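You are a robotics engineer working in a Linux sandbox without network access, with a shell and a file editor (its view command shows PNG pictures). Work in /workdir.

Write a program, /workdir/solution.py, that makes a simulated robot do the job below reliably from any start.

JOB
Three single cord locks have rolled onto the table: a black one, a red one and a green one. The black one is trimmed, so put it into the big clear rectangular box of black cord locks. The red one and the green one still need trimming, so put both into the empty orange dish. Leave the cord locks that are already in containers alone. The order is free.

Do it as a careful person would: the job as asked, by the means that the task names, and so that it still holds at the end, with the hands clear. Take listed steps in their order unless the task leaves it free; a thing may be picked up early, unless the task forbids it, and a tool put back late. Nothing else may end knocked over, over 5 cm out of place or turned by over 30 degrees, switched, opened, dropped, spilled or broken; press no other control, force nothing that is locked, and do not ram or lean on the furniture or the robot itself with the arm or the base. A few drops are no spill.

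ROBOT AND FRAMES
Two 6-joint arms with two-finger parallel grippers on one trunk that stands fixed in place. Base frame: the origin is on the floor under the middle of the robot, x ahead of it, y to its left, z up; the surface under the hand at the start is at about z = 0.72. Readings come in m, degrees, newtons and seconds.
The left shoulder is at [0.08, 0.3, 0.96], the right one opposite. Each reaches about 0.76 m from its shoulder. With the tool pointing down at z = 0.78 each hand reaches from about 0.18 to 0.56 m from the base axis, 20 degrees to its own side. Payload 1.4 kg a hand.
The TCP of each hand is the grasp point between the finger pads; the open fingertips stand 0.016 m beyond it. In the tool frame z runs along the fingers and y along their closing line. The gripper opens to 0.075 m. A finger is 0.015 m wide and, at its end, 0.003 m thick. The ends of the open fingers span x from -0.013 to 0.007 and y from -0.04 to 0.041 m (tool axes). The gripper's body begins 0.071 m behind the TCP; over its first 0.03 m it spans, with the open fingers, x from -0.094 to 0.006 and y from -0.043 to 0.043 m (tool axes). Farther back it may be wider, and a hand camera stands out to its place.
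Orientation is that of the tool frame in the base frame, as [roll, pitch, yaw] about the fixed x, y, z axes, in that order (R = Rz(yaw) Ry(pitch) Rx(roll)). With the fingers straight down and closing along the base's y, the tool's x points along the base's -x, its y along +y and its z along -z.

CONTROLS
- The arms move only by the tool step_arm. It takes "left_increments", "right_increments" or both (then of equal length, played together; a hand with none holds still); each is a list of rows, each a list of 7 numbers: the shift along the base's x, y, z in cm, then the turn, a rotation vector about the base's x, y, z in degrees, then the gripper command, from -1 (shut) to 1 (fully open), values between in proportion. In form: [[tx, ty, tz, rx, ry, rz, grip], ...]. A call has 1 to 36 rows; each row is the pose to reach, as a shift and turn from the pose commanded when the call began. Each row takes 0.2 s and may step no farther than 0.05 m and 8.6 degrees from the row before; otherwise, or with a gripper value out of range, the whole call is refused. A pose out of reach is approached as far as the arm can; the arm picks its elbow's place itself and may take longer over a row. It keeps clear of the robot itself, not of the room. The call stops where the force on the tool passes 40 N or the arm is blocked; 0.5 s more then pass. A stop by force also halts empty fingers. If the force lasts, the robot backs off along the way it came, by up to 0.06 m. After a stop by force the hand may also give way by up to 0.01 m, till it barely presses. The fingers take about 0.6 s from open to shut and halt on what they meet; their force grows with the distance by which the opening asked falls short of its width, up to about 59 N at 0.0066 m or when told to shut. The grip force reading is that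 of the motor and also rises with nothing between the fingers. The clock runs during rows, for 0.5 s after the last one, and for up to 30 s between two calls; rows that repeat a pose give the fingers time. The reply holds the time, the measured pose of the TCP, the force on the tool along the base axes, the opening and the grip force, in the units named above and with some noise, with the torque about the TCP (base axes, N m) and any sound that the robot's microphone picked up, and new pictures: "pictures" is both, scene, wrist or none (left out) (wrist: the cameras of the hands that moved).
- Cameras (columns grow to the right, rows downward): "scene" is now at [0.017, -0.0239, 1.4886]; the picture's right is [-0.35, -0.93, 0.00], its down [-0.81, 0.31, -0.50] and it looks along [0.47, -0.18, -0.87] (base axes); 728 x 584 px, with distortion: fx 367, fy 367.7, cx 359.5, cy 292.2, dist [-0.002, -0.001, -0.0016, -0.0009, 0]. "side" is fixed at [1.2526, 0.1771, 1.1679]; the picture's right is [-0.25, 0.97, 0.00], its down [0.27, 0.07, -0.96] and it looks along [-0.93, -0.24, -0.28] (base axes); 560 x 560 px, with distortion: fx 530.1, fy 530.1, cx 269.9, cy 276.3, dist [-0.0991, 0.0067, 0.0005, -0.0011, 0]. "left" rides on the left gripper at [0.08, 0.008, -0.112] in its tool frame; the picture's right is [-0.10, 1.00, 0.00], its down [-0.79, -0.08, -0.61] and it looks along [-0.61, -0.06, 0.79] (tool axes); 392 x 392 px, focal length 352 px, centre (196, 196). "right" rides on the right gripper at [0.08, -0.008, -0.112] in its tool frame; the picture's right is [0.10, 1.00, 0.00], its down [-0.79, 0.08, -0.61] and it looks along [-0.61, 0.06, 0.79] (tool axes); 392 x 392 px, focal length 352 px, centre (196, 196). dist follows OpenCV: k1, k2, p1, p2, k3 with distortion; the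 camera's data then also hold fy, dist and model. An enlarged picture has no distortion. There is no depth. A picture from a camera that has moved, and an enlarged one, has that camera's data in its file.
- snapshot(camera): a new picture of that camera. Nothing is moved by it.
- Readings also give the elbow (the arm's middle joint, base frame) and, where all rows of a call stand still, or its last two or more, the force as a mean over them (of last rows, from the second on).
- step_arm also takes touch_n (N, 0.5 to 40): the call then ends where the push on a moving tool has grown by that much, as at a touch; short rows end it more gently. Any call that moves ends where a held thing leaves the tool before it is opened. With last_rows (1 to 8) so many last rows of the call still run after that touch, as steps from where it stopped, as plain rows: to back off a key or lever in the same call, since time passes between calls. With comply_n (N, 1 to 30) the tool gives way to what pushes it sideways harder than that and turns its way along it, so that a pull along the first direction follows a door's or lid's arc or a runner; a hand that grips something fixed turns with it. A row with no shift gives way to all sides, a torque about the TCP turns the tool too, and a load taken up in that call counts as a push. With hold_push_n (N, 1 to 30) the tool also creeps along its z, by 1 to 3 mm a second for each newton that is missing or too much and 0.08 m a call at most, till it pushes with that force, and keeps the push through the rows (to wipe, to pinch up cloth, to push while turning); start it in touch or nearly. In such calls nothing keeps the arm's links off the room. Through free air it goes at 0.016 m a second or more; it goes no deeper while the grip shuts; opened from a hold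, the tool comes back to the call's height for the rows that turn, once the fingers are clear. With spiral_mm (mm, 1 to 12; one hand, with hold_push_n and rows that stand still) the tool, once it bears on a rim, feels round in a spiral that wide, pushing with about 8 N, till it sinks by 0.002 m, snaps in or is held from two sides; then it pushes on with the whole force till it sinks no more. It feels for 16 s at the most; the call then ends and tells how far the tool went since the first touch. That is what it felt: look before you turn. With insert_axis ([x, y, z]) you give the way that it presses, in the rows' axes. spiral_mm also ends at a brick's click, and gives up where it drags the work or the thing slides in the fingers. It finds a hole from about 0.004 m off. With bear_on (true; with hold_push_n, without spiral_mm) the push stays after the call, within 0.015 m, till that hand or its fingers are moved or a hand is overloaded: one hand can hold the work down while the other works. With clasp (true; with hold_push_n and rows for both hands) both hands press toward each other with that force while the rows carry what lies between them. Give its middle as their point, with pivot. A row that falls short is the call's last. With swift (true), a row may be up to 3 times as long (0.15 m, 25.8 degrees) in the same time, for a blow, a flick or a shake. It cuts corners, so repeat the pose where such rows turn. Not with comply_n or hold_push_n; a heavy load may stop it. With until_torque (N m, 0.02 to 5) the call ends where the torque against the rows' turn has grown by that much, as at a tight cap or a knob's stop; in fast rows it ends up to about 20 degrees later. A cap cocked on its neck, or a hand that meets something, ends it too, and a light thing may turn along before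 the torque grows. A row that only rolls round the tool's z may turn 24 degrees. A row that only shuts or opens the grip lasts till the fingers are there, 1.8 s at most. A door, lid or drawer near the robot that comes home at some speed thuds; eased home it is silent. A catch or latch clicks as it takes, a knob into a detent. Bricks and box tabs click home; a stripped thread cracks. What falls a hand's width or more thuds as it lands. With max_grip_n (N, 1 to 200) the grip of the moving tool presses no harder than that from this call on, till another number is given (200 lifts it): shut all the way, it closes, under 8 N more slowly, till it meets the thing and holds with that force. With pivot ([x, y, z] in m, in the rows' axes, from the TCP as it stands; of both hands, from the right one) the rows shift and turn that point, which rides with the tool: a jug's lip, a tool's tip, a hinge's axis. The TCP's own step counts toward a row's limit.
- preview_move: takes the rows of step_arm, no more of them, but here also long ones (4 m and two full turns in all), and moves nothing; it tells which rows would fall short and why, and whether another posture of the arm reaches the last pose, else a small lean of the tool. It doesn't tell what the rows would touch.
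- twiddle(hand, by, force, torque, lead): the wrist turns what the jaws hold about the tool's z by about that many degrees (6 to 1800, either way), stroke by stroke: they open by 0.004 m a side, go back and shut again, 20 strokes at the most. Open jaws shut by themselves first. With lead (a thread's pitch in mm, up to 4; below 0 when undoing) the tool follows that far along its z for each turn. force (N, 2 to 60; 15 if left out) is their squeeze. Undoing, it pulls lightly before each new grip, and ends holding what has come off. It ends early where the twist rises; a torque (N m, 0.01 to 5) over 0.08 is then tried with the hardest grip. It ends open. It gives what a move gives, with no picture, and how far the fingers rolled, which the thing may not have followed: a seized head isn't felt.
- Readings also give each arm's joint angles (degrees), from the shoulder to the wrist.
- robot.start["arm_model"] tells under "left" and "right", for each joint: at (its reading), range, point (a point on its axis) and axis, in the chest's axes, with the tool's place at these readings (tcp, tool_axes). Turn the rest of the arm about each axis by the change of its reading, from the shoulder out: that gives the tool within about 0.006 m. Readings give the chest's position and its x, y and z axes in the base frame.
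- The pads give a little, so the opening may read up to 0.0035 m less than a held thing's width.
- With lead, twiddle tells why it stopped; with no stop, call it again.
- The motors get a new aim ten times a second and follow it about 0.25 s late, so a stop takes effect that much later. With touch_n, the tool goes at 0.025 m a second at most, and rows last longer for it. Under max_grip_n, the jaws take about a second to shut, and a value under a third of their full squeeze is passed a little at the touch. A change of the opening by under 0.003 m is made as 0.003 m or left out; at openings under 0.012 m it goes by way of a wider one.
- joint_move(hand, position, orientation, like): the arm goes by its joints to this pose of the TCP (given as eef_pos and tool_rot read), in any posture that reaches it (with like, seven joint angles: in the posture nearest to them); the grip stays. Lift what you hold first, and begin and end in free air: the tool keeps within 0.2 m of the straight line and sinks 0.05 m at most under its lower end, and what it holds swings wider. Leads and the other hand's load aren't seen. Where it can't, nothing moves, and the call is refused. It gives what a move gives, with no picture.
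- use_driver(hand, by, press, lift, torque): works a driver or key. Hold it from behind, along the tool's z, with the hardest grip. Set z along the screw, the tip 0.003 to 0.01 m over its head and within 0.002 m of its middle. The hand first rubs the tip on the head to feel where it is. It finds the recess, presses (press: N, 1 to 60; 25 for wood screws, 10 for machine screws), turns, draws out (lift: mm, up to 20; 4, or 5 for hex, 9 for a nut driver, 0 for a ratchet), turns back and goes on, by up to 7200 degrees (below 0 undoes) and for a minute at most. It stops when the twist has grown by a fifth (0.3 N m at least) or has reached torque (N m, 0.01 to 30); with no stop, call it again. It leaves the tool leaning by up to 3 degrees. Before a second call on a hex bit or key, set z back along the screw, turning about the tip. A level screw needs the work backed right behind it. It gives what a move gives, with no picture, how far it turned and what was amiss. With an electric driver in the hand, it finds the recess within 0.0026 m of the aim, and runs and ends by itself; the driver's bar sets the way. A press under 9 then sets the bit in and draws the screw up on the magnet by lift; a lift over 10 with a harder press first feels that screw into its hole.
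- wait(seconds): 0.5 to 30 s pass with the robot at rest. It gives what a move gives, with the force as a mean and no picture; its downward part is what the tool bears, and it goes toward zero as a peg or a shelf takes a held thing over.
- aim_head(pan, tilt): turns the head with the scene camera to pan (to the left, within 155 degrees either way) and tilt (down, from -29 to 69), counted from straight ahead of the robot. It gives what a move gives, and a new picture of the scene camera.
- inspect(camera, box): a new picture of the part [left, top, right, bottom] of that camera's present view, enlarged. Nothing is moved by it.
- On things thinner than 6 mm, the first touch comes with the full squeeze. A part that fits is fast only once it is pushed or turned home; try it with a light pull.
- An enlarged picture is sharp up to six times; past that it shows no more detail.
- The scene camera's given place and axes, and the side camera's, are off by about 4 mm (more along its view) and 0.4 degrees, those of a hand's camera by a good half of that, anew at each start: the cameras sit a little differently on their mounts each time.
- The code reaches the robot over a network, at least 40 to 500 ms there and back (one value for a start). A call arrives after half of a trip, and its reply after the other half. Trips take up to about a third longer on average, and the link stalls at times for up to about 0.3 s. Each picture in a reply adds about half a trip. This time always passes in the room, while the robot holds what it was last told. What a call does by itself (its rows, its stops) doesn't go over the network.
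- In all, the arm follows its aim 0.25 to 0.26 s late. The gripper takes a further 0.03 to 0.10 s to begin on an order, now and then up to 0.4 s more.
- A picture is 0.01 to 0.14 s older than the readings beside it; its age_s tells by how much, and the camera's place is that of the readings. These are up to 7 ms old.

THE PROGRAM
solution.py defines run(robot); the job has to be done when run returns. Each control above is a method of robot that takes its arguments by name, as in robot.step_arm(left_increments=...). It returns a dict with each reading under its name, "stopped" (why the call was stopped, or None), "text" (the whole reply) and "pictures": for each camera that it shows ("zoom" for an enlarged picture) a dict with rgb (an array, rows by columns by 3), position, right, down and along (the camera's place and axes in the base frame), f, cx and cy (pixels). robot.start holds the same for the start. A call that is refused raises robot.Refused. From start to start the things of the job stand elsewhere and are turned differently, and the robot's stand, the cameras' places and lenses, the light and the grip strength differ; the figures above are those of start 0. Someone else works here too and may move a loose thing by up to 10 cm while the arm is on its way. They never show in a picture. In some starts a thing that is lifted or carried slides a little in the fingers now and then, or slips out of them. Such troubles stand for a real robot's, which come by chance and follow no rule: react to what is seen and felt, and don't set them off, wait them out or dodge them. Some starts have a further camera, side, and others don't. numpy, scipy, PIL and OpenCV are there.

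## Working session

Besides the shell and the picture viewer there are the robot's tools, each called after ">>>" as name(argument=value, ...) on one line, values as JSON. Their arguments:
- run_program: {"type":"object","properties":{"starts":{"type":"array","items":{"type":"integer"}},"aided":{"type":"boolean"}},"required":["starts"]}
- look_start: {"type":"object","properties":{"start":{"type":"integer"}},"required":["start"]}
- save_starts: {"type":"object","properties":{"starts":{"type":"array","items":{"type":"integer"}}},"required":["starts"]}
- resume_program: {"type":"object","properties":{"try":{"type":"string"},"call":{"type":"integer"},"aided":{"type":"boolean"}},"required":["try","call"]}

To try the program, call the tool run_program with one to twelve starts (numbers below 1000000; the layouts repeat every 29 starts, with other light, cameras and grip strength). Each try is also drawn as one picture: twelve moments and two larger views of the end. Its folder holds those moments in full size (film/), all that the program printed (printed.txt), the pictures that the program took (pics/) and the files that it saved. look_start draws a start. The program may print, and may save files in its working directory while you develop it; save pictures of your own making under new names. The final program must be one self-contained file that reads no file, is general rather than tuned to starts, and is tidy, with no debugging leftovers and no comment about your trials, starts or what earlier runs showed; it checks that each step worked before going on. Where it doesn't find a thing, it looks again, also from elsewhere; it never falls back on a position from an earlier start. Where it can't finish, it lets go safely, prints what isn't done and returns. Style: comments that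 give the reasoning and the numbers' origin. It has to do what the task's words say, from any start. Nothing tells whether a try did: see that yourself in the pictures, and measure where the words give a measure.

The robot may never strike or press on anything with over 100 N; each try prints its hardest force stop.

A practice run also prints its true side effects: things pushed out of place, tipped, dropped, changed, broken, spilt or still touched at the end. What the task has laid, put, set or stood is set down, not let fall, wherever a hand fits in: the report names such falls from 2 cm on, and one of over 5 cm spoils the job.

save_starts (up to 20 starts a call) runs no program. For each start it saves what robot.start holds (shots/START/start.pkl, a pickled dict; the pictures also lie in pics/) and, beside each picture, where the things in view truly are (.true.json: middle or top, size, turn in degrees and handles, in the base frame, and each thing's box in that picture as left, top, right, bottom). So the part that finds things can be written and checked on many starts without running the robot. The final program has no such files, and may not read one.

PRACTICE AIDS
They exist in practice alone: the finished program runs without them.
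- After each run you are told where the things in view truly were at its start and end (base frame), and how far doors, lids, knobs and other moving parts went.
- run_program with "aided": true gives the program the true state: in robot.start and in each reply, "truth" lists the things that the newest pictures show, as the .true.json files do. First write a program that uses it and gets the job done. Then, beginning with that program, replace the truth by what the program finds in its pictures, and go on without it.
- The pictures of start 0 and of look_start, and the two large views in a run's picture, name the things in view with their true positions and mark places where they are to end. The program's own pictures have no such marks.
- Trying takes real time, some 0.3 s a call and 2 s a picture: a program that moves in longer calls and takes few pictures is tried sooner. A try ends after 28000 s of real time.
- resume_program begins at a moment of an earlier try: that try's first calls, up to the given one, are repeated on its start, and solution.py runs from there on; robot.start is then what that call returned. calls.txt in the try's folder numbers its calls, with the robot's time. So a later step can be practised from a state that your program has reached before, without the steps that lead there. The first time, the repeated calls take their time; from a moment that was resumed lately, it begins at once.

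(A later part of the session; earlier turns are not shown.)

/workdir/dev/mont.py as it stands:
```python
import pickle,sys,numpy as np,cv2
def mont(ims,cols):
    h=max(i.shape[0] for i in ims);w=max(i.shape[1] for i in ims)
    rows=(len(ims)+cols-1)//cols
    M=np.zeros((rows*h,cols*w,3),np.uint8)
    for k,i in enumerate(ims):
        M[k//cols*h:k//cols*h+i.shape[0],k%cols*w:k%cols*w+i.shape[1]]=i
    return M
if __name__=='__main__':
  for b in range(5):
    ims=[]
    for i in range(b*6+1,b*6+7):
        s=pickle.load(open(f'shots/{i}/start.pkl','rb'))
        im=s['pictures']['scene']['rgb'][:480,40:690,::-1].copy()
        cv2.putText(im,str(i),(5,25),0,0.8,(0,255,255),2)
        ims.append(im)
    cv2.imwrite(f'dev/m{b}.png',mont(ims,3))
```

View /workdir/dev/m0.png

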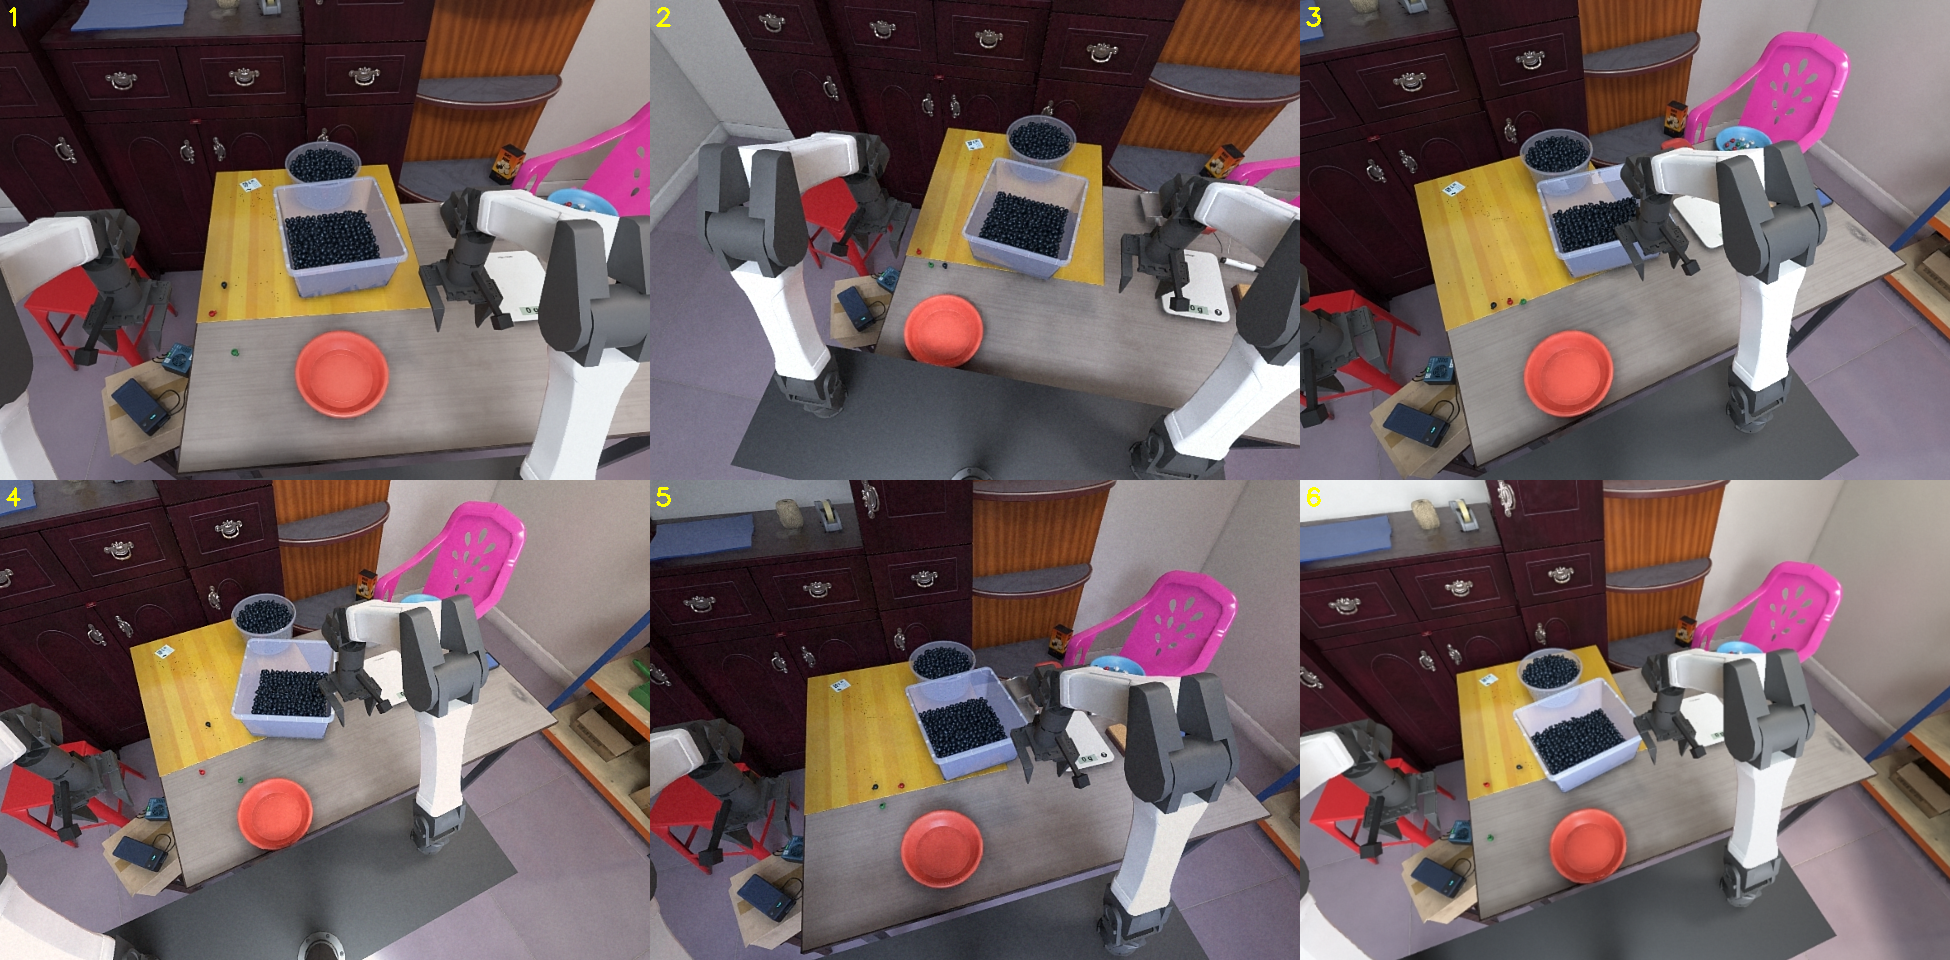

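View /workdir/dev/m1.png

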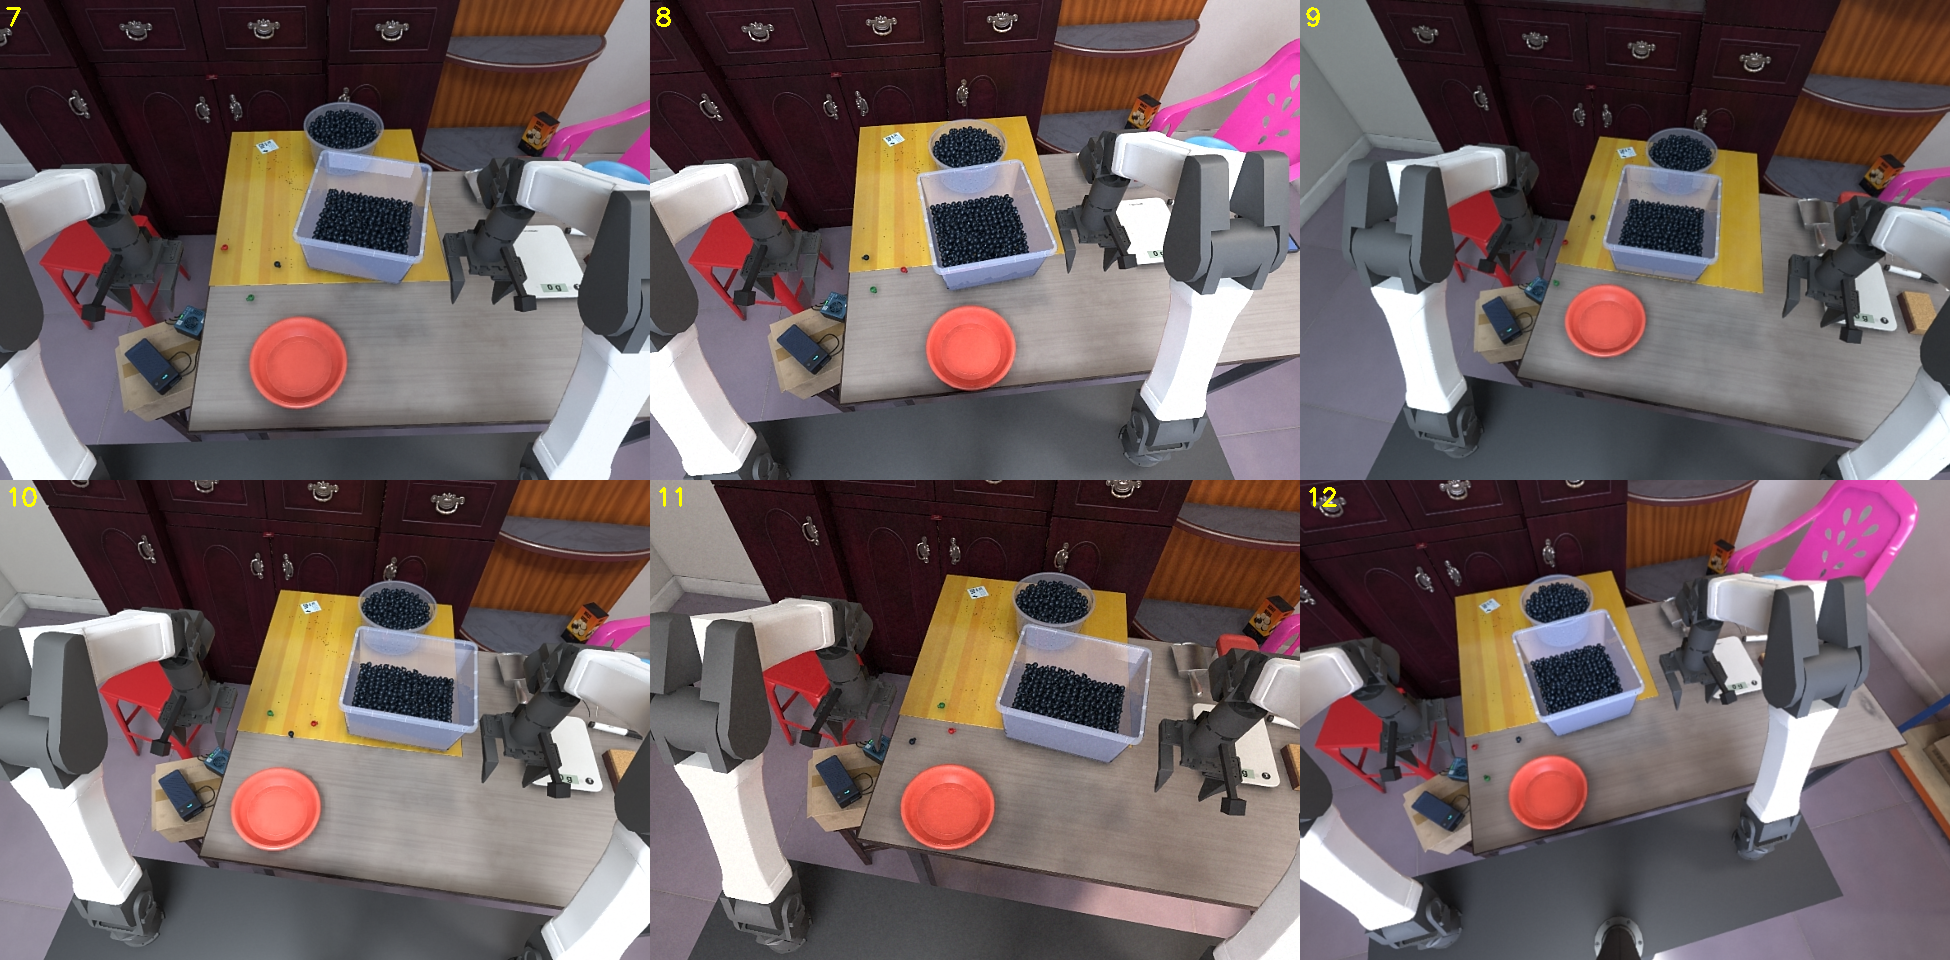

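View /workdir/dev/m2.png

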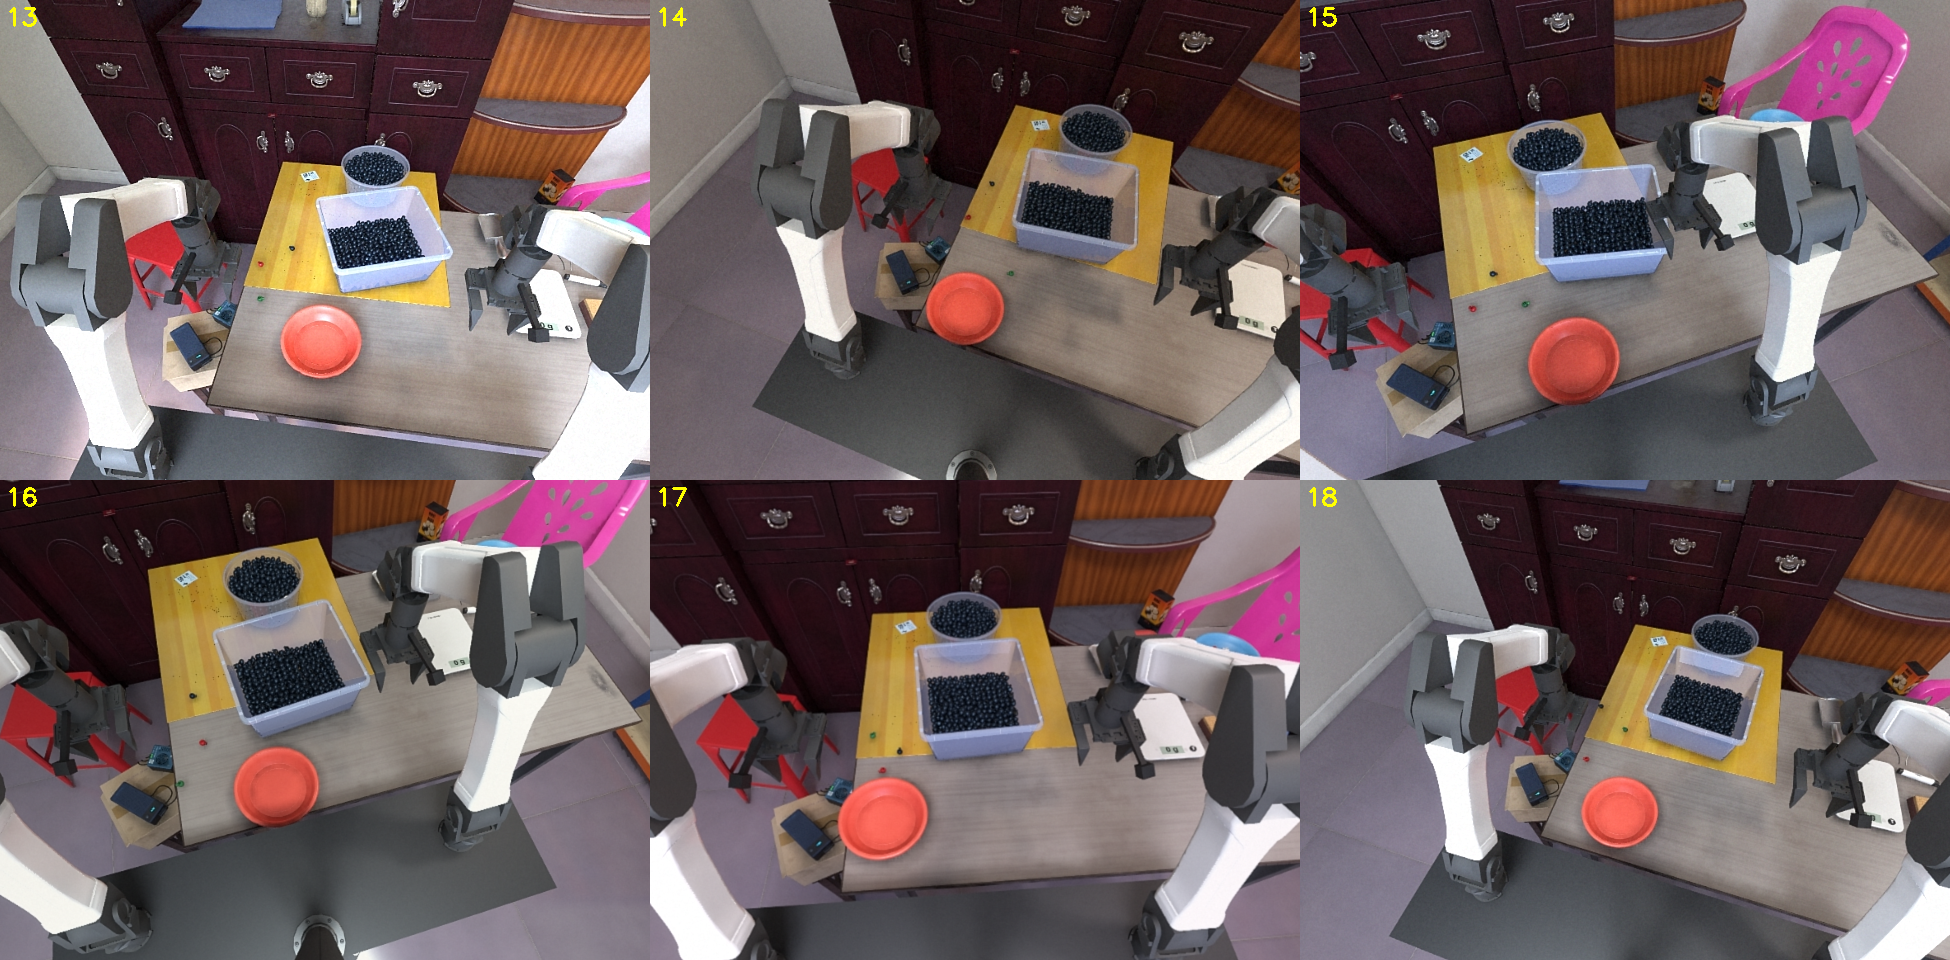

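View /workdir/dev/m3.png

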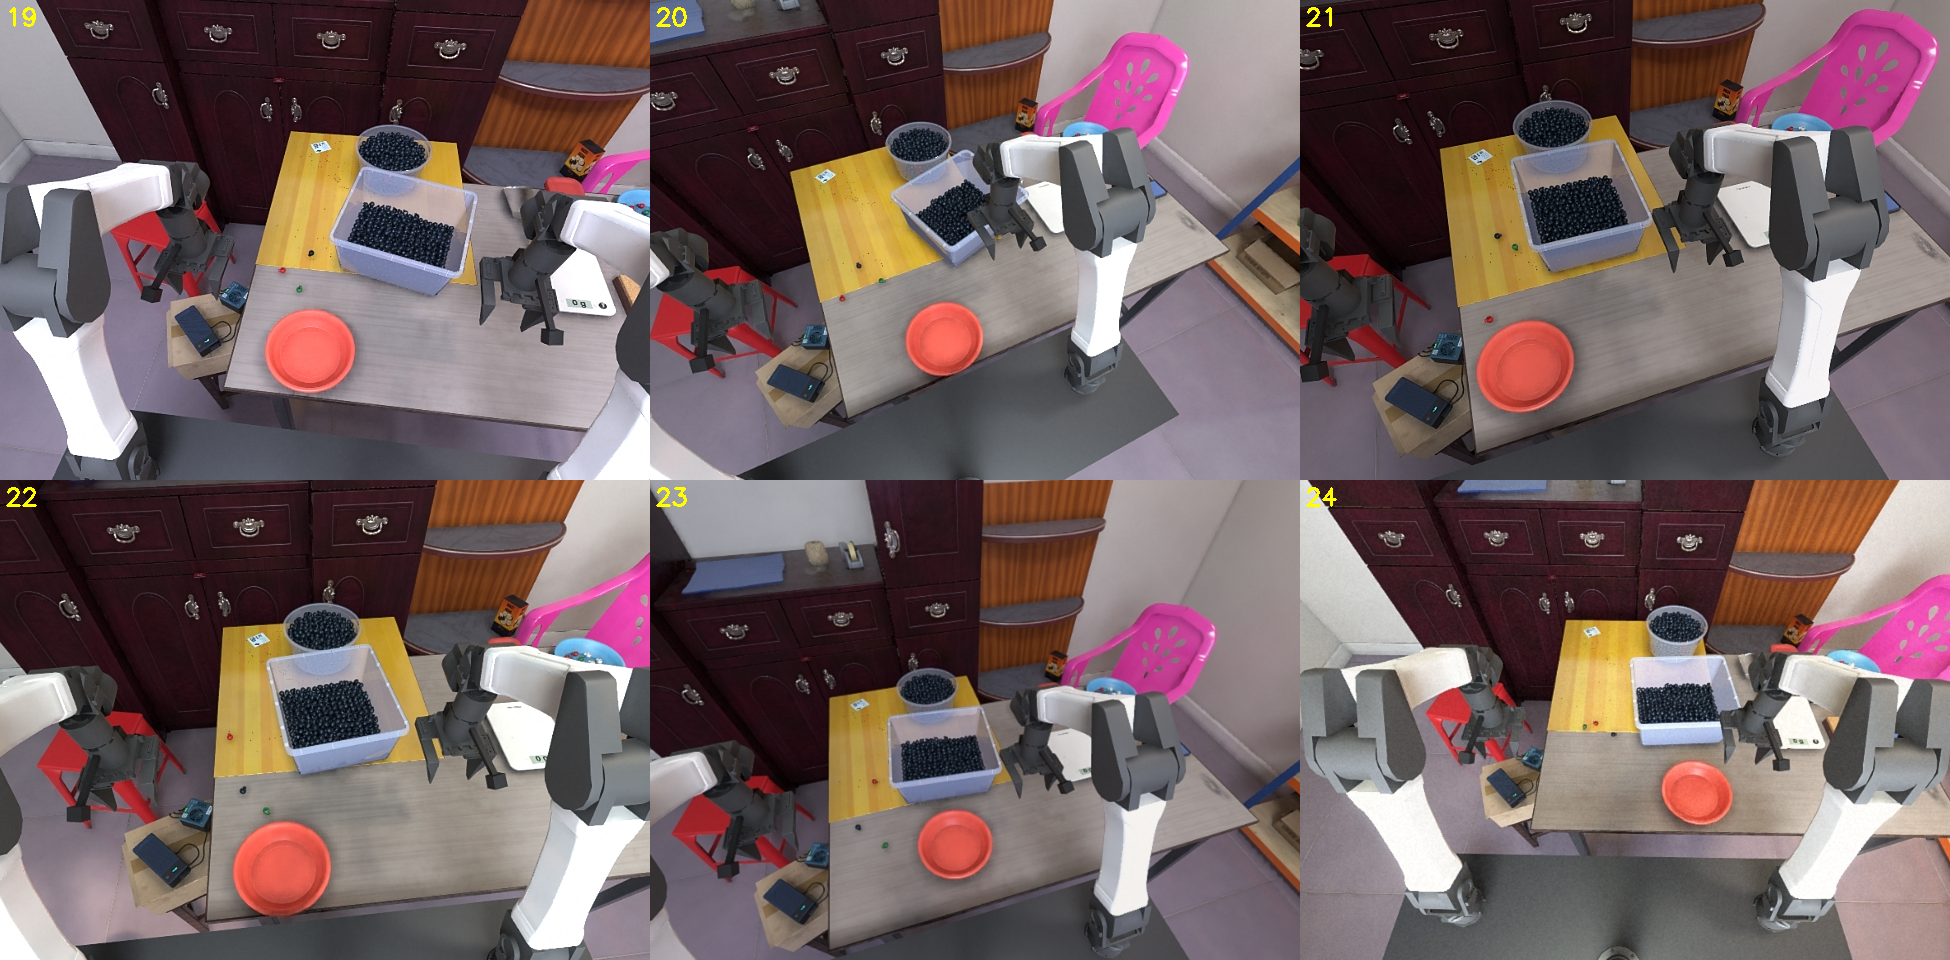

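```bash
cd /workdir; python3 - <<'E'
import json
for c in ['left','side','scene']:
  for t in json.load(open(f'shots/2/pics/000_{c}.true.json'))['things']:
    if 'cord' in t['name']: print(c,t)
E
```

```text
left {'name': 'cord lock', 'centre': [0.482, 0.175, 0.726], 'size': [0.016, 0.016, 0.013], 'yaw': -153.0, 'tilt': 0, 'foot_top_z': [0.72, 0.733], 'box': [75, 160, 93, 177]}
left {'name': 'cord lock', 'centre': [0.513, 0.261, 0.726], 'size': [0.016, 0.016, 0.013], 'yaw': 28.0, 'tilt': 0, 'foot_top_z': [0.72, 0.733], 'box': [173, 177, 189, 193]}
left {'name': 'cord lock', 'centre': [0.475, 0.214, 0.726], 'size': [0.016, 0.016, 0.013], 'yaw': 53.0, 'tilt': 0, 'foot_top_z': [0.72, 0.733], 'box': [113, 149, 131, 166]}
left {'name': 'green cord lock plunger', 'centre': [0.479, 0.22, 0.726], 'moves': 'slides', 'axis': [-0.61, -0.8, 0.0], 'now': -0.0, 'shut_open': [0.0, 0.003], 'box': [119, 158, 135, 166]}
left {'name': 'red cord lock plunger', 'centre': [0.519, 0.264, 0.726], 'moves': 'slides', 'axis': [-0.88, -0.47, 0.0], 'now': -0.0, 'shut_open': [0.0, 0.003], 'box': [178, 186, 191, 196]}
left {'name': 'black cord lock plunger', 'centre': [0.476, 0.172, 0.726], 'moves': 'slides', 'axis': [0.89, 0.45, 0.0], 'now': -0.0, 'shut_open': [0.0, 0.003], 'box': [72, 157, 85, 173]}
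left {'name': 'record key', 'centre': [0.462, 0.367, 0.561], 'moves': 'slides', 'axis': [0.0, 0.0, -1.0], 'now': -0.0, 'shut_open': [0.0, 0.001], 'box': [267, 54, 275, 62]}
left {'name': 'recorder plug', 'centre': [0.493, 0.34, 0.55], 'size': [0.026, 0.008, 0.016], 'yaw': 156.0, 'tilt': 90, 'foot_top_z': [0.546, 0.554], 'box': [239, 67, 254, 93]}
left {'name': 'recorder fan', 'centre': [0.49, 0.384, 0.553], 'moves': 'turns', 'axis': [0.0, 0.0, 1.0], 'pivot': [0.49, 0.384, 0.551], 'now': 0.0, 'shut_open': [0.0, 360.0], 'box': [271, 64, 299, 89]}
side {'name': 'cord lock', 'centre': [0.482, 0.175, 0.726], 'size': [0.016, 0.016, 0.013], 'yaw': -153.0, 'tilt': 0, 'foot_top_z': [0.72, 0.733], 'box': [310, 390, 320, 399]}
side {'name': 'cord lock', 'centre': [0.513, 0.261, 0.726], 'size': [0.016, 0.016, 0.013], 'yaw': 28.0, 'tilt': 0, 'foot_top_z': [0.72, 0.733], 'box': [350, 414, 359, 423]}
side {'name': 'cord lock', 'centre': [0.475, 0.214, 0.726], 'size': [0.016, 0.016, 0.013], 'yaw': 53.0, 'tilt': 0, 'foot_top_z': [0.72, 0.733], 'box': [333, 394, 342, 403]}
side {'name': 'green cord lock plunger', 'centre': [0.479, 0.22, 0.726], 'moves': 'slides', 'axis': [-0.61, -0.8, 0.0], 'now': -0.0, 'shut_open': [0.0, 0.003]}
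side {'name': 'red cord lock plunger', 'centre': [0.519, 0.264, 0.726], 'moves': 'slides', 'axis': [-0.88, -0.47, 0.0], 'now': -0.0, 'shut_open': [0.0, 0.003]}
side {'name': 'black cord lock plunger', 'centre': [0.476, 0.172, 0.726], 'moves': 'slides', 'axis': [0.89, 0.45, 0.0], 'now': -0.0, 'shut_open': [0.0, 0.003]}
side {'name': 'record key', 'centre': [0.462, 0.367, 0.561], 'moves': 'slides', 'axis': [0.0, 0.0, -1.0], 'now': -0.0, 'shut_open': [0.0, 0.001]}
side {'name': 'recorder plug', 'centre': [0.493, 0.34, 0.55], 'size': [0.026, 0.008, 0.016], 'yaw': 156.0, 'tilt': 90, 'foot_top_z': [0.546, 0.554], 'box': [387, 503, 403, 514]}
side {'name': 'recorder fan', 'centre': [0.49, 0.384, 0.553], 'moves': 'turns', 'axis': [0.0, 0.0, 1.0], 'pivot': [0.49, 0.384, 0.551], 'now': 0.0, 'shut_open': [0.0, 360.0], 'box': [411, 509, 432, 521]}
scene {'name': 'cord lock', 'centre': [0.482, 0.175, 0.726], 'size': [0.016, 0.016, 0.013], 'yaw': -153.0, 'tilt': 0, 'foot_top_z': [0.72, 0.733], 'box': [332, 262, 337, 268]}
scene {'name': 'cord lock', 'centre': [0.513, 0.261, 0.726], 'size': [0.016, 0.016, 0.013], 'yaw': 28.0, 'tilt': 0, 'foot_top_z': [0.72, 0.733], 'box': [306, 249, 312, 255]}
scene {'name': 'cord lock', 'centre': [0.475, 0.214, 0.726], 'size': [0.016, 0.016, 0.013], 'yaw': 53.0, 'tilt': 0, 'foot_top_z': [0.72, 0.733], 'box': [318, 262, 324, 268]}
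scene {'name': 'green cord lock plunger', 'centre': [0.479, 0.22, 0.726], 'moves': 'slides', 'axis': [-0.61, -0.8, 0.0], 'now': -0.0, 'shut_open': [0.0, 0.003]}
scene {'name': 'red cord lock plunger', 'centre': [0.519, 0.264, 0.726], 'moves': 'slides', 'axis': [-0.88, -0.47, 0.0], 'now': -0.0, 'shut_open': [0.0, 0.003]}
scene {'name': 'black cord lock plunger', 'centre': [0.476, 0.172, 0.726], 'moves': 'slides', 'axis': [0.89, 0.45, 0.0], 'now': -0.0, 'shut_open': [0.0, 0.003]}
scene {'name': 'record key', 'centre': [0.462, 0.367, 0.561], 'moves': 'slides', 'axis': [0.0, 0.0, -1.0], 'now': -0.0, 'shut_open': [0.0, 0.001]}
scene {'name': 'recorder plug', 'centre': [0.493, 0.34, 0.55], 'size': [0.026, 0.008, 0.016], 'yaw': 156.0, 'tilt': 90, 'foot_top_z': [0.546, 0.554]}
scene {'name': 'recorder fan', 'centre': [0.49, 0.384, 0.553], 'moves': 'turns', 'axis': [0.0, 0.0, 1.0], 'pivot': [0.49, 0.384, 0.551], 'now': 0.0, 'shut_open': [0.0, 360.0]}
```

```bash
cd /workdir; cat > solution.py <<'E'
import numpy as np, pickle
from scipy.spatial.transform import Rotation as Rot
def proj(p,X):
    d=np.array(X)-p['position']; z=d@p['along']
    return p['cx']+p['f']*(d@p['right'])/z, p['cy']+p['f']*(d@p['down'])/z
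def run(robot):
    s=robot.start; log=[s]
    def zoom(cam,X,r,pic=None):
        u,v=proj(pic or s['pictures'][cam],X)
        o=robot.inspect(camera=cam,box=[int(u-r),int(v-r),int(u+r),int(v+r)]); log.append(o)
        print(o['text']); print({k:(v if k!='rgb' else v.shape) for k,v in o['pictures']['zoom'].items()})
    T=s['truth']
    print(T)
    for t in T:
        if t['name']=='cord lock': zoom('scene',t['centre'],30)
    box=[t for t in T if t['name']=='storage box'][0]
    zoom('scene',box['centre'],100)
    zoom('side',box['centre'],130)
    zoom('side',np.array(s['left_eef_pos'])+[0,0,.1],100)
    # left hand rolled 90 deg to see it from its side
    rows=[[0,-5*k/12,0,0,0,90*k/12,1] for k in range(1,13)]
    o=robot.step_arm(left_increments=rows,right_increments=[[0,10*k/12,3*k/12,0,0,-90*k/12,-1] for k in range(1,13)],pictures='both'); log.append(o); print(o['text'])
    zoom('side',np.array(o['left_eef_pos'])+[0,0,.1],110)
    zoom('side',np.array(o['right_eef_pos'])+[0,0,.1],110)
    zoom('scene',np.array(o['right_eef_pos'])+[0,0,.08],100)
    o=robot.preview_move(left_increments=[[20,0,-14,0,0,0,1],[30,0,-14,0,0,0,1]]); print(o)
    pickle.dump(log,open('log.pkl','wb'))
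E
```

```text
(no output)
```

>>> run_program(starts=[1], aided=true)

```text
start 1: the program crashed; ended at 1 s after 5 calls; force stops 0; side effects: none; picture: runs/003_start1/film.png
truly, at the start (base frame, m): cord lock middle [0.658, 0.189, 0.726], turned -170.0 degrees; storage box middle [0.74, -0.105, 0.788], turned -174.0 degrees; cord lock middle [0.569, 0.212, 0.726], turned -62.0 degrees; plastic dish middle [0.381, -0.083, 0.739], turned -7.0 degrees; cord lock middle [0.459, 0.152, 0.726], turned -134.0 degrees; green cord lock plunger middle [0.454, 0.147, 0.726], slid to -0.0 (shut 0.0, open 0.003); black cord lock plunger middle [0.651, 0.188, 0.726], slid to -0.0 (shut 0.0, open 0.003); power lead middle [0.451, 0.311, 0.547]; power bank plug middle [0.377, 0.356, 0.548], turned 136.0 degrees; record key middle [0.512, 0.317, 0.561], slid to -0.0 (shut 0.0, open 0.001); carrying loop middle [0.44, 0.35, 0.535]; kitchen scale middle [0.595, -0.565, 0.729], turned -90.0 degrees; recorder fan middle [0.54, 0.334, 0.553], turned to 0.0 degrees (shut 0.0, open 360.0); kitchen scale tare button middle [0.509, -0.62, 0.739], slid to -0.0 (shut 0.0, open 0.002); recorder plug middle [0.543, 0.29, 0.55], turned 156.0 degrees; power bank middle [0.424, 0.421, 0.54], turned 136.0 degrees
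truly, at the end (base frame, m): cord lock middle [0.658, 0.189, 0.726], turned -170.0 degrees; storage box middle [0.74, -0.105, 0.788], turned -174.0 degrees; cord lock middle [0.569, 0.212, 0.726], turned -62.0 degrees; plastic dish middle [0.381, -0.083, 0.739], turned -7.0 degrees; cord lock middle [0.459, 0.152, 0.726], turned -134.0 degrees; green cord lock plunger middle [0.454, 0.147, 0.726], slid to -0.0 (shut 0.0, open 0.003); red cord lock plunger middle [0.572, 0.206, 0.726], slid to -0.0 (shut 0.0, open 0.003); black cord lock plunger middle [0.651, 0.188, 0.726], slid to -0.0 (shut 0.0, open 0.003); power lead middle [0.451, 0.311, 0.547]; power bank plug middle [0.377, 0.356, 0.548], turned 136.0 degrees; record key middle [0.512, 0.317, 0.561], slid to -0.0 (shut 0.0, open 0.001); carrying loop middle [0.44, 0.35, 0.535]; kitchen scale middle [0.595, -0.565, 0.729], turned -90.0 degrees; recorder fan middle [0.54, 0.334, 0.553], turned to 0.0 degrees (shut 0.0, open 360.0); kitchen scale tare button middle [0.509, -0.62, 0.739], slid to -0.0 (shut 0.0, open 0.002); recorder plug middle [0.543, 0.29, 0.55], turned 156.0 degrees
truly, parts that move: green cord lock plunger slides from 0 (shut) to 3 (open) mm: -0 at the start, -0 to -0 on the way, -0 at the end; black cord lock plunger slides from 0 (shut) to 3 (open) mm: -0 at the start, -0 to -0 on the way, -0 at the end; record key slides from 0 (shut) to 1 (open) mm: -0 at the start, -0 to -0 on the way, -0 at the end; recorder fan turns from 0 (shut) to 360 (open) degrees: 0 at the start, 0 to 0 on the way, 0 at the end; kitchen scale tare button slides from 0 (shut) to 2 (open) mm: -0 at the start, -0 to -0 on the way, -0 at the end; red cord lock plunger slides from 0 (shut) to 3 (open) mm: -0 at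 the start, -0 to -0 on the way, -0 at the end
'pivot': [0.54, 0.334, 0.551], 'now': 0.0, 'shut_open': [0.0, 360.0]}, {'name': 'kitchen scale tare button', 'centre': [0.509, -0.62, 0.739], 'handles': [[0.509, -0.62, 0.741]], 'moves': 'slides', 'axis': [0.0, 0.0, -1.0], 'now': -0.0, 'shut_open': [0.0, 0.002]}, {'name': 'recorder plug', 'centre': [0.543, 0.29, 0.55], 'size': [0.026, 0.008, 0.016], 'yaw': 156.0, 'tilt': 90, 'foot_top_z': [0.546, 0.554]}, {'name': 'power bank', 'centre': [0.424, 0.421, 0.54], 'size': [0.066, 0.04, 0.152], 'yaw': 136.0, 'tilt': 90, 'foot_top_z': [0.52, 0.56]}]
9.70 times; it has an f, cx and cy of its own
{'position': array([ 0.0288, -0.0064,  1.4974]), 'right': array([-0.0858, -0.9963,  0.    ]), 'down': array([-0.7937,  0.0683, -0.6044]), 'along': array([ 0.6022, -0.0518, -0.7966]), 'f': 3704.2, 'cx': 1309.5, 'cy': 369.2, 'age_s': 0.035, 'rgb': (581, 728, 3)}
9.69 times; it has an f, cx and cy of its own
{'position': array([ 0.0288, -0.0064,  1.4974]), 'right': array([-0.0858, -0.9963,  0.    ]), 'down': array([-0.7937,  0.0683, -0.6044]), 'along': array([ 0.6022, -0.0518, -0.7966]), 'f': 3699.2, 'cx': 1424.8, 'cy': 88.5, 'age_s': 0.021, 'rgb': (581, 728, 3)}
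9.68 times; it has an f, cx and cy of its own
{'position': array([ 0.0288, -0.0064,  1.4974]), 'right': array([-0.0858, -0.9963,  0.    ]), 'down': array([-0.7937,  0.0683, -0.6044]), 'along': array([ 0.6022, -0.0518, -0.7966]), 'f': 3694.0, 'cx': 1200.9, 'cy': -287.9, 'age_s': 0.031, 'rgb': (581, 728, 3)}
2.91 times; it has an f, cx and cy of its own
{'position': array([ 0.0288, -0.0064,  1.4974]), 'right': array([-0.0858, -0.9963,  0.    ]), 'down': array([-0.7937,  0.0683, -0.6044]), 'along': array([ 0.6022, -0.0518, -0.7966]), 'f': 1111.4, 'cx': 324.3, 'cy': 450.6, 'age_s': 0.018, 'rgb': (581, 728, 3)}
Traceback (most recent call last):
  File "solution.py", line 18, in run
    zoom('side',box['centre'],130)
    ~~~~^^^^^^^^^^^^^^^^^^^^^^^^^^
  File "solution.py", line 10, in zoom
    o=robot.inspect(camera=cam,box=[int(u-r),int(v-r),int(u+r),int(v+r)]); log.append(o)
Refused: -38 is not a number from 0 to 560
```

```bash
cd /workdir; python3 - <<'E'
s=open('solution.py').read()
s=s.replace("        o=robot.inspect(","        H,W=s['pictures'][cam]['rgb'].shape[:2]; u=np.clip(u,r,W-r); v=np.clip(v,r,H-r)\n        o=robot.inspect(").replace("    print(T)\n","").replace("print({k:(v if k!='rgb' else v.shape) for k,v in o['pictures']['zoom'].items()})","")
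open('solution.py','w').write(s)
E
ls -R runs/003_start1; cat runs/003_start1/calls.txt
```

```text
runs/003_start1:
calls.txt
film
film.png
pics
printed.txt
solution.py

runs/003_start1/film:
00_0s.png
01_0s.png
02_0s.png
03_0s.png
04_0s.png
05_0s.png
06_1s.png
07_1s.png
08_1s.png
09_1s.png
10_1s.png
11_1s.png

runs/003_start1/pics:
000_left.json
000_left.png
000_right.json
000_right.png
000_scene.json
000_scene.png
000_side.json
000_side.png
001_zoom.json
001_zoom.png
002_zoom.json
002_zoom.png
003_zoom.json
003_zoom.png
004_zoom.json
004_zoom.png
1 0.1 s inspect
2 0.2 s inspect
3 0.3 s inspect
4 0.4 s inspect
```

>>> run_program(starts=[1])

```text
start 1: the program crashed; ended at 0 s after 0 calls; force stops 0; side effects: none; picture: runs/004_start1/film.png
truly, at the start (base frame, m): cord lock middle [0.658, 0.189, 0.726], turned -170.0 degrees; storage box middle [0.74, -0.105, 0.788], turned -174.0 degrees; cord lock middle [0.569, 0.212, 0.726], turned -62.0 degrees; plastic dish middle [0.381, -0.083, 0.739], turned -7.0 degrees; cord lock middle [0.459, 0.152, 0.726], turned -134.0 degrees; green cord lock plunger middle [0.454, 0.147, 0.726], slid to -0.0 (shut 0.0, open 0.003); black cord lock plunger middle [0.651, 0.188, 0.726], slid to -0.0 (shut 0.0, open 0.003); power lead middle [0.451, 0.311, 0.547]; power bank plug middle [0.377, 0.356, 0.548], turned 136.0 degrees; record key middle [0.512, 0.317, 0.561], slid to -0.0 (shut 0.0, open 0.001); carrying loop middle [0.44, 0.35, 0.535]; kitchen scale middle [0.595, -0.565, 0.729], turned -90.0 degrees; recorder fan middle [0.54, 0.334, 0.553], turned to 0.0 degrees (shut 0.0, open 360.0); kitchen scale tare button middle [0.509, -0.62, 0.739], slid to -0.0 (shut 0.0, open 0.002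); recorder plug middle [0.543, 0.29, 0.55], turned 156.0 degrees; power bank middle [0.424, 0.421, 0.54], turned 136.0 degrees
truly, at the end (base frame, m): cord lock middle [0.658, 0.189, 0.726], turned -170.0 degrees; storage box middle [0.74, -0.105, 0.788], turned -174.0 degrees; cord lock middle [0.569, 0.212, 0.726], turned -62.0 degrees; plastic dish middle [0.381, -0.083, 0.739], turned -7.0 degrees; cord lock middle [0.459, 0.152, 0.726], turned -134.0 degrees; green cord lock plunger middle [0.454, 0.147, 0.726], slid to -0.0 (shut 0.0, open 0.003); black cord lock plunger middle [0.651, 0.188, 0.726], slid to -0.0 (shut 0.0, open 0.003); power lead middle [0.451, 0.311, 0.547]; power bank plug middle [0.377, 0.356, 0.548], turned 136.0 degrees; record key middle [0.512, 0.317, 0.561], slid to -0.0 (shut 0.0, open 0.001); carrying loop middle [0.44, 0.35, 0.535]; kitchen scale middle [0.595, -0.565, 0.729], turned -90.0 degrees; recorder fan middle [0.54, 0.334, 0.553], turned to 0.0 degrees (shut 0.0, open 360.0); kitchen scale tare button middle [0.509, -0.62, 0.739], slid to -0.0 (shut 0.0, open 0.002); recorder plug middle [0.543, 0.29, 0.55], turned 156.0 degrees; power bank middle [0.424, 0.421, 0.54], turned 136.0 degrees
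truly, parts that move: green cord lock plunger slides from 0 (shut) to 3 (open) mm: -0 at the start, -0 to -0 on the way, -0 at the end; black cord lock plunger slides from 0 (shut) to 3 (open) mm: -0 at the start, -0 to -0 on the way, -0 at the end; record key slides from 0 (shut) to 1 (open) mm: -0 at the start, -0 to -0 on the way, -0 at the end; recorder fan turns from 0 (shut) to 360 (open) degrees: 0 at the start, 0 to 0 on the way, 0 at the end; kitchen scale tare button slides from 0 (shut) to 2 (open) mm: -0 at the start, -0 to -0 on the way, -0 at the end
Traceback (most recent call last):
  File "solution.py", line 13, in run
    T=s['truth']
      ~^^^^^^^^^
KeyError: 'truth'
```

>>> run_program(starts=[1], aided=true)

```text
start 1: the program ran to its end; ended at 4 s after 11 calls; force stops 0; side effects: none; picture: runs/005_start1/film.png
truly, at the start (base frame, m): cord lock middle [0.658, 0.189, 0.726], turned -170.0 degrees; storage box middle [0.74, -0.105, 0.788], turned -174.0 degrees; cord lock middle [0.569, 0.212, 0.726], turned -62.0 degrees; plastic dish middle [0.381, -0.083, 0.739], turned -7.0 degrees; cord lock middle [0.459, 0.152, 0.726], turned -134.0 degrees; green cord lock plunger middle [0.454, 0.147, 0.726], slid to -0.0 (shut 0.0, open 0.003); black cord lock plunger middle [0.651, 0.188, 0.726], slid to -0.0 (shut 0.0, open 0.003); power lead middle [0.451, 0.311, 0.547]; power bank plug middle [0.377, 0.356, 0.548], turned 136.0 degrees; record key middle [0.512, 0.317, 0.561], slid to -0.0 (shut 0.0, open 0.001); carrying loop middle [0.44, 0.35, 0.535]; kitchen scale middle [0.595, -0.565, 0.729], turned -90.0 degrees; recorder fan middle [0.54, 0.334, 0.553], turned to 0.0 degrees (shut 0.0, open 360.0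); kitchen scale tare button middle [0.509, -0.62, 0.739], slid to -0.0 (shut 0.0, open 0.002); recorder plug middle [0.543, 0.29, 0.55], turned 156.0 degrees; power bank middle [0.424, 0.421, 0.54], turned 136.0 degrees
truly, at the end (base frame, m): cord lock middle [0.658, 0.189, 0.726], turned -170.0 degrees; storage box middle [0.74, -0.105, 0.788], turned -174.0 degrees; cord lock middle [0.569, 0.212, 0.726], turned -62.0 degrees; plastic dish middle [0.381, -0.083, 0.739], turned -7.0 degrees; cord lock middle [0.459, 0.152, 0.726], turned -134.0 degrees; power lead middle [0.451, 0.311, 0.547]; record key middle [0.512, 0.317, 0.561], slid to -0.0 (shut 0.0, open 0.001); power bank plug middle [0.377, 0.356, 0.548], turned 136.0 degrees; power bank key middle [0.369, 0.394, 0.561], slid to -0.0 (shut 0.0, open 0.001); carrying loop middle [0.44, 0.35, 0.535]; recorder plug middle [0.543, 0.29, 0.55], turned 156.0 degrees; recorder fan middle [0.54, 0.334, 0.553], turned to 0.0 degrees (shut 0.0, open 360.0); power bank middle [0.424, 0.421, 0.54], turned 136.0 degrees; data recorder middle [0.548, 0.333, 0.54], turned 156.0 degrees; camera lead middle [0.573, 0.404, 0.506]; kitchen scale middle [0.595, -0.565, 0.729], turned -90.0 degrees
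truly, parts that move: green cord lock plunger slides from 0 (shut) to 3 (open) mm: -0 at the start, -0 to -0 on the way, -0 at the end; black cord lock plunger slides from 0 (shut) to 3 (open) mm: -0 at the start, -0 to -0 on the way, -0 at the end; record key slides from 0 (shut) to 1 (open) mm: -0 at the start, -0 to -0 on the way, -0 at the end; recorder fan turns from 0 (shut) to 360 (open) degrees: 0 at the start, 0 to 0 on the way, 0 at the end; kitchen scale tare button slides from 0 (shut) to 2 (open) mm: -0 at the start, -0 to -0 on the way, -0 at the end; red cord lock plunger slides from 0 (shut) to 3 (open) mm: -0 at the start, -0 to -0 on the way, -0 at the end; power bank key slides from 0 (shut) to 1 (open) mm: -0 at the start, -0 to -0 on the way, -0 at the end
egrees; no clear posture reaches the last pose from here)", 'truth': [{'name': 'cord lock', 'centre': [0.658, 0.189, 0.726], 'size': [0.016, 0.016, 0.013], 'yaw': -170.0, 'tilt': 0, 'foot_top_z': [0.72, 0.733]}, {'name': 'storage box', 'centre': [0.74, -0.105, 0.788], 'size': [0.313, 0.285, 0.136], 'yaw': -174.0, 'tilt': 0, 'foot_top_z': [0.72, 0.855]}, {'name': 'cord lock', 'centre': [0.569, 0.212, 0.726], 'size': [0.016, 0.016, 0.013], 'yaw': -62.0, 'tilt': 0, 'foot_top_z': [0.72, 0.733]}, {'name': 'plastic dish', 'centre': [0.381, -0.083, 0.739], 'size': [0.2, 0.198, 0.037], 'yaw': -7.0, 'tilt': 0, 'foot_top_z': [0.72, 0.757]}, {'name': 'cord lock', 'centre': [0.459, 0.152, 0.726], 'size': [0.016, 0.016, 0.013], 'yaw': -134.0, 'tilt': 0, 'foot_top_z': [0.72, 0.733]}, {'name': 'power lead', 'centre': [0.451, 0.311, 0.547], 'corners': [[0.525, 0.295, 0.55], [0.525, 0.295, 0.55], [0.389, 0.341, 0.548], [0.397, 0.325, 0.549]], 'top_z': 0.55}, {'name': 'record key', 'centre': [0.512, 0.317, 0.561],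 'moves': 'slides', 'axis': [0.0, 0.0, -1.0], 'now': -0.0, 'shut_open': [0.0, 0.001]}, {'name': 'power bank plug', 'centre': [0.377, 0.356, 0.548], 'size': [0.026, 0.008, 0.016], 'yaw': 136.0, 'tilt': 90, 'foot_top_z': [0.544, 0.552]}, {'name': 'power bank key', 'centre': [0.369, 0.394, 0.561], 'moves': 'slides', 'axis': [0.0, 0.0, -1.0], 'now': -0.0, 'shut_open': [0.0, 0.001]}, {'name': 'carrying loop', 'centre': [0.44, 0.35, 0.535], 'corners': [[0.431, 0.326, 0.537], [0.466, 0.356, 0.532], [0.44, 0.391, 0.533], [0.4, 0.35, 0.54]], 'top_z': 0.54}, {'name': 'recorder plug', 'centre': [0.543, 0.29, 0.55], 'size': [0.026, 0.008, 0.016], 'yaw': 156.0, 'tilt': 90, 'foot_top_z': [0.546, 0.554]}, {'name': 'recorder fan', 'centre': [0.54, 0.334, 0.553], 'moves': 'turns', 'axis': [0.0, 0.0, 1.0], 'pivot': [0.54, 0.334, 0.551], 'now': 0.0, 'shut_open': [0.0, 360.0]}, {'name': 'power bank', 'centre': [0.424, 0.421, 0.54], 'size': [0.066, 0.04, 0.152], 'yaw': 136.0, 'tilt': 90, 'foot_top_z': [0.52, 0.56]}, {'name': 'data recorder', 'centre': [0.548, 0.333, 0.54], 'size': [0.074, 0.04, 0.078], 'yaw': 156.0, 'tilt': 90, 'foot_top_z': [0.52, 0.56]}, {'name': 'camera lead', 'centre': [0.573, 0.404, 0.506], 'corners': [[0.558, 0.37, 0.53], [0.58, 0.415, 0.502], [0.577, 0.414, 0.472], [0.558, 0.37, 0.53]], 'top_z': 0.531}, {'name': 'kitchen scale', 'centre': [0.595, -0.565, 0.729], 'size': [0.17, 0.22, 0.018], 'yaw': -90.0, 'tilt': 0, 'foot_top_z': [0.72, 0.738]}], 'pictures': {}}
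```

```bash
cd /workdir; ls runs/005_start1 runs/005_start1/pics; cut -c1-700 runs/005_start1/printed.txt | tail -32; cat > dev/mm.py <<'E'
import sys,cv2
sys.path.insert(0,'/workdir/dev')
from mont import mont
out,cols,scale=sys.argv[1],int(sys.argv[2]),float(sys.argv[3])
ims=[]
for f in sys.argv[4:]:
    im=cv2.imread(f); im=cv2.resize(im,None,fx=scale,fy=scale,interpolation=cv2.INTER_AREA if scale<1 else cv2.INTER_CUBIC)
    cv2.putText(im,f.split('/')[-1][:-4],(3,14),0,0.45,(0,255,255),1); ims.append(im)
cv2.imwrite(out,mont(ims,cols))
E
python3 dev/mm.py dev/a.png 3 0.8 runs/005_start1/pics/00[1-6]_zoom.png;  python3 dev/mm.py dev/b.png 3 0.9 runs/005_start1/pics/0{08,09,10}_zoom.png runs/005_start1/pics/007_{left,right,scene}.png
```

```text
runs/005_start1:
calls.txt
film
film.png
log.pkl
pics
printed.txt
solution.py

runs/005_start1/pics:
000_left.json
000_left.png
000_right.json
000_right.png
000_scene.json
000_scene.png
000_side.json
000_side.png
001_zoom.json
001_zoom.png
002_zoom.json
002_zoom.png
003_zoom.json
003_zoom.png
004_zoom.json
004_zoom.png
005_zoom.json
005_zoom.png
006_zoom.json
006_zoom.png
007_left.json
007_left.png
007_right.json
007_right.png
007_scene.json
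007_scene.png
008_zoom.json
008_zoom.png
009_zoom.json
009_zoom.png
010_zoom.json
010_zoom.png
9.70 times; it has an f, cx and cy of its own
9.69 times; it has an f, cx and cy of its own
9.68 times; it has an f, cx and cy of its own
2.91 times; it has an f, cx and cy of its own
2.07 times; it has an f, cx and cy of its own
2.67 times; it has an f, cx and cy of its own
time: 3.7
left_eef_pos: [0.3974, 0.2521, 0.8832]
left_tool_rot: [178.7, 0.5, -90.5]
left_contact_force: [1.2, 0.8, 0.0]
left_wrist_torque: [0.0, 0.04, -0.02]
left_finger_gap: 0.075
left_finger_force: 0.1
left_joint angles: [0.9, 19.1, 0.0, 104.6, 57.7, 90.4, 90.5]
left_elbow: [0.1662, 0.2981, 1.2101]
right_eef_pos: [0.402, -0.202, 0.9135]
right_tool_rot: [-180.0, 0.3, 90.3]
right_contact_force: [5.1, -0.8, -0.4]
right_wrist_torque: [0.02, 0.0, 0.05]
right_finger_gap: 0.0
right_finger_force: 40.1
right_joint angles: [9.1, 17.8, 0.0, 99.1, 63.1, 90.3, 98.8]
right_elbow: [0.16, -0.284, 1.2109]
left joints allow a turn about the tool's z of: [220.0, -20.0]
right joints allow a turn about the tool's z of: [10.0, -230.0]
chest position: [0.0, -0.0001, 0.9601]
chest axes: [[1.0, 0.0, 0.0], [0.0, 1.0, 0.0], [0.0, 0.0, 1.0]]
head pan, tilt: [-4.9, 52.8]
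2.44 times; it has an f, cx and cy of its own
2.49 times; it has an f, cx and cy of its own
2.91 times; it has an f, cx and cy of its own
{'stopped': None, 'text': "left hand would fall short: row 1, 2 (row 1: the arm can't take that pose from this posture; short by 0.01 m and 0.0 degrees; no clear posture reaches the last pose from here)", 'left hand would fall short': "row 1, 2 (row 1: the arm can't take that pose from this posture; short by 0.01 m and 0.0 degrees; no clear posture reaches the last pose from here)", 'truth': [{'name': 'cord lock', 'centre': [0.658, 0.189, 0.726], 'size': [0.016, 0.016, 0.013], 'yaw': -170.0, 'tilt': 0, 'foot_top_z': [0.72, 0.733]}, {'name': 'storage box', 'centre': [0.74, -0.105, 0.788], 'size': [0.313, 0.285, 0.136], 'yaw': -174.0, 'tilt': 0, 'foot_top_z': [0.72, 0.855]}, {'name': 'cord loc
```

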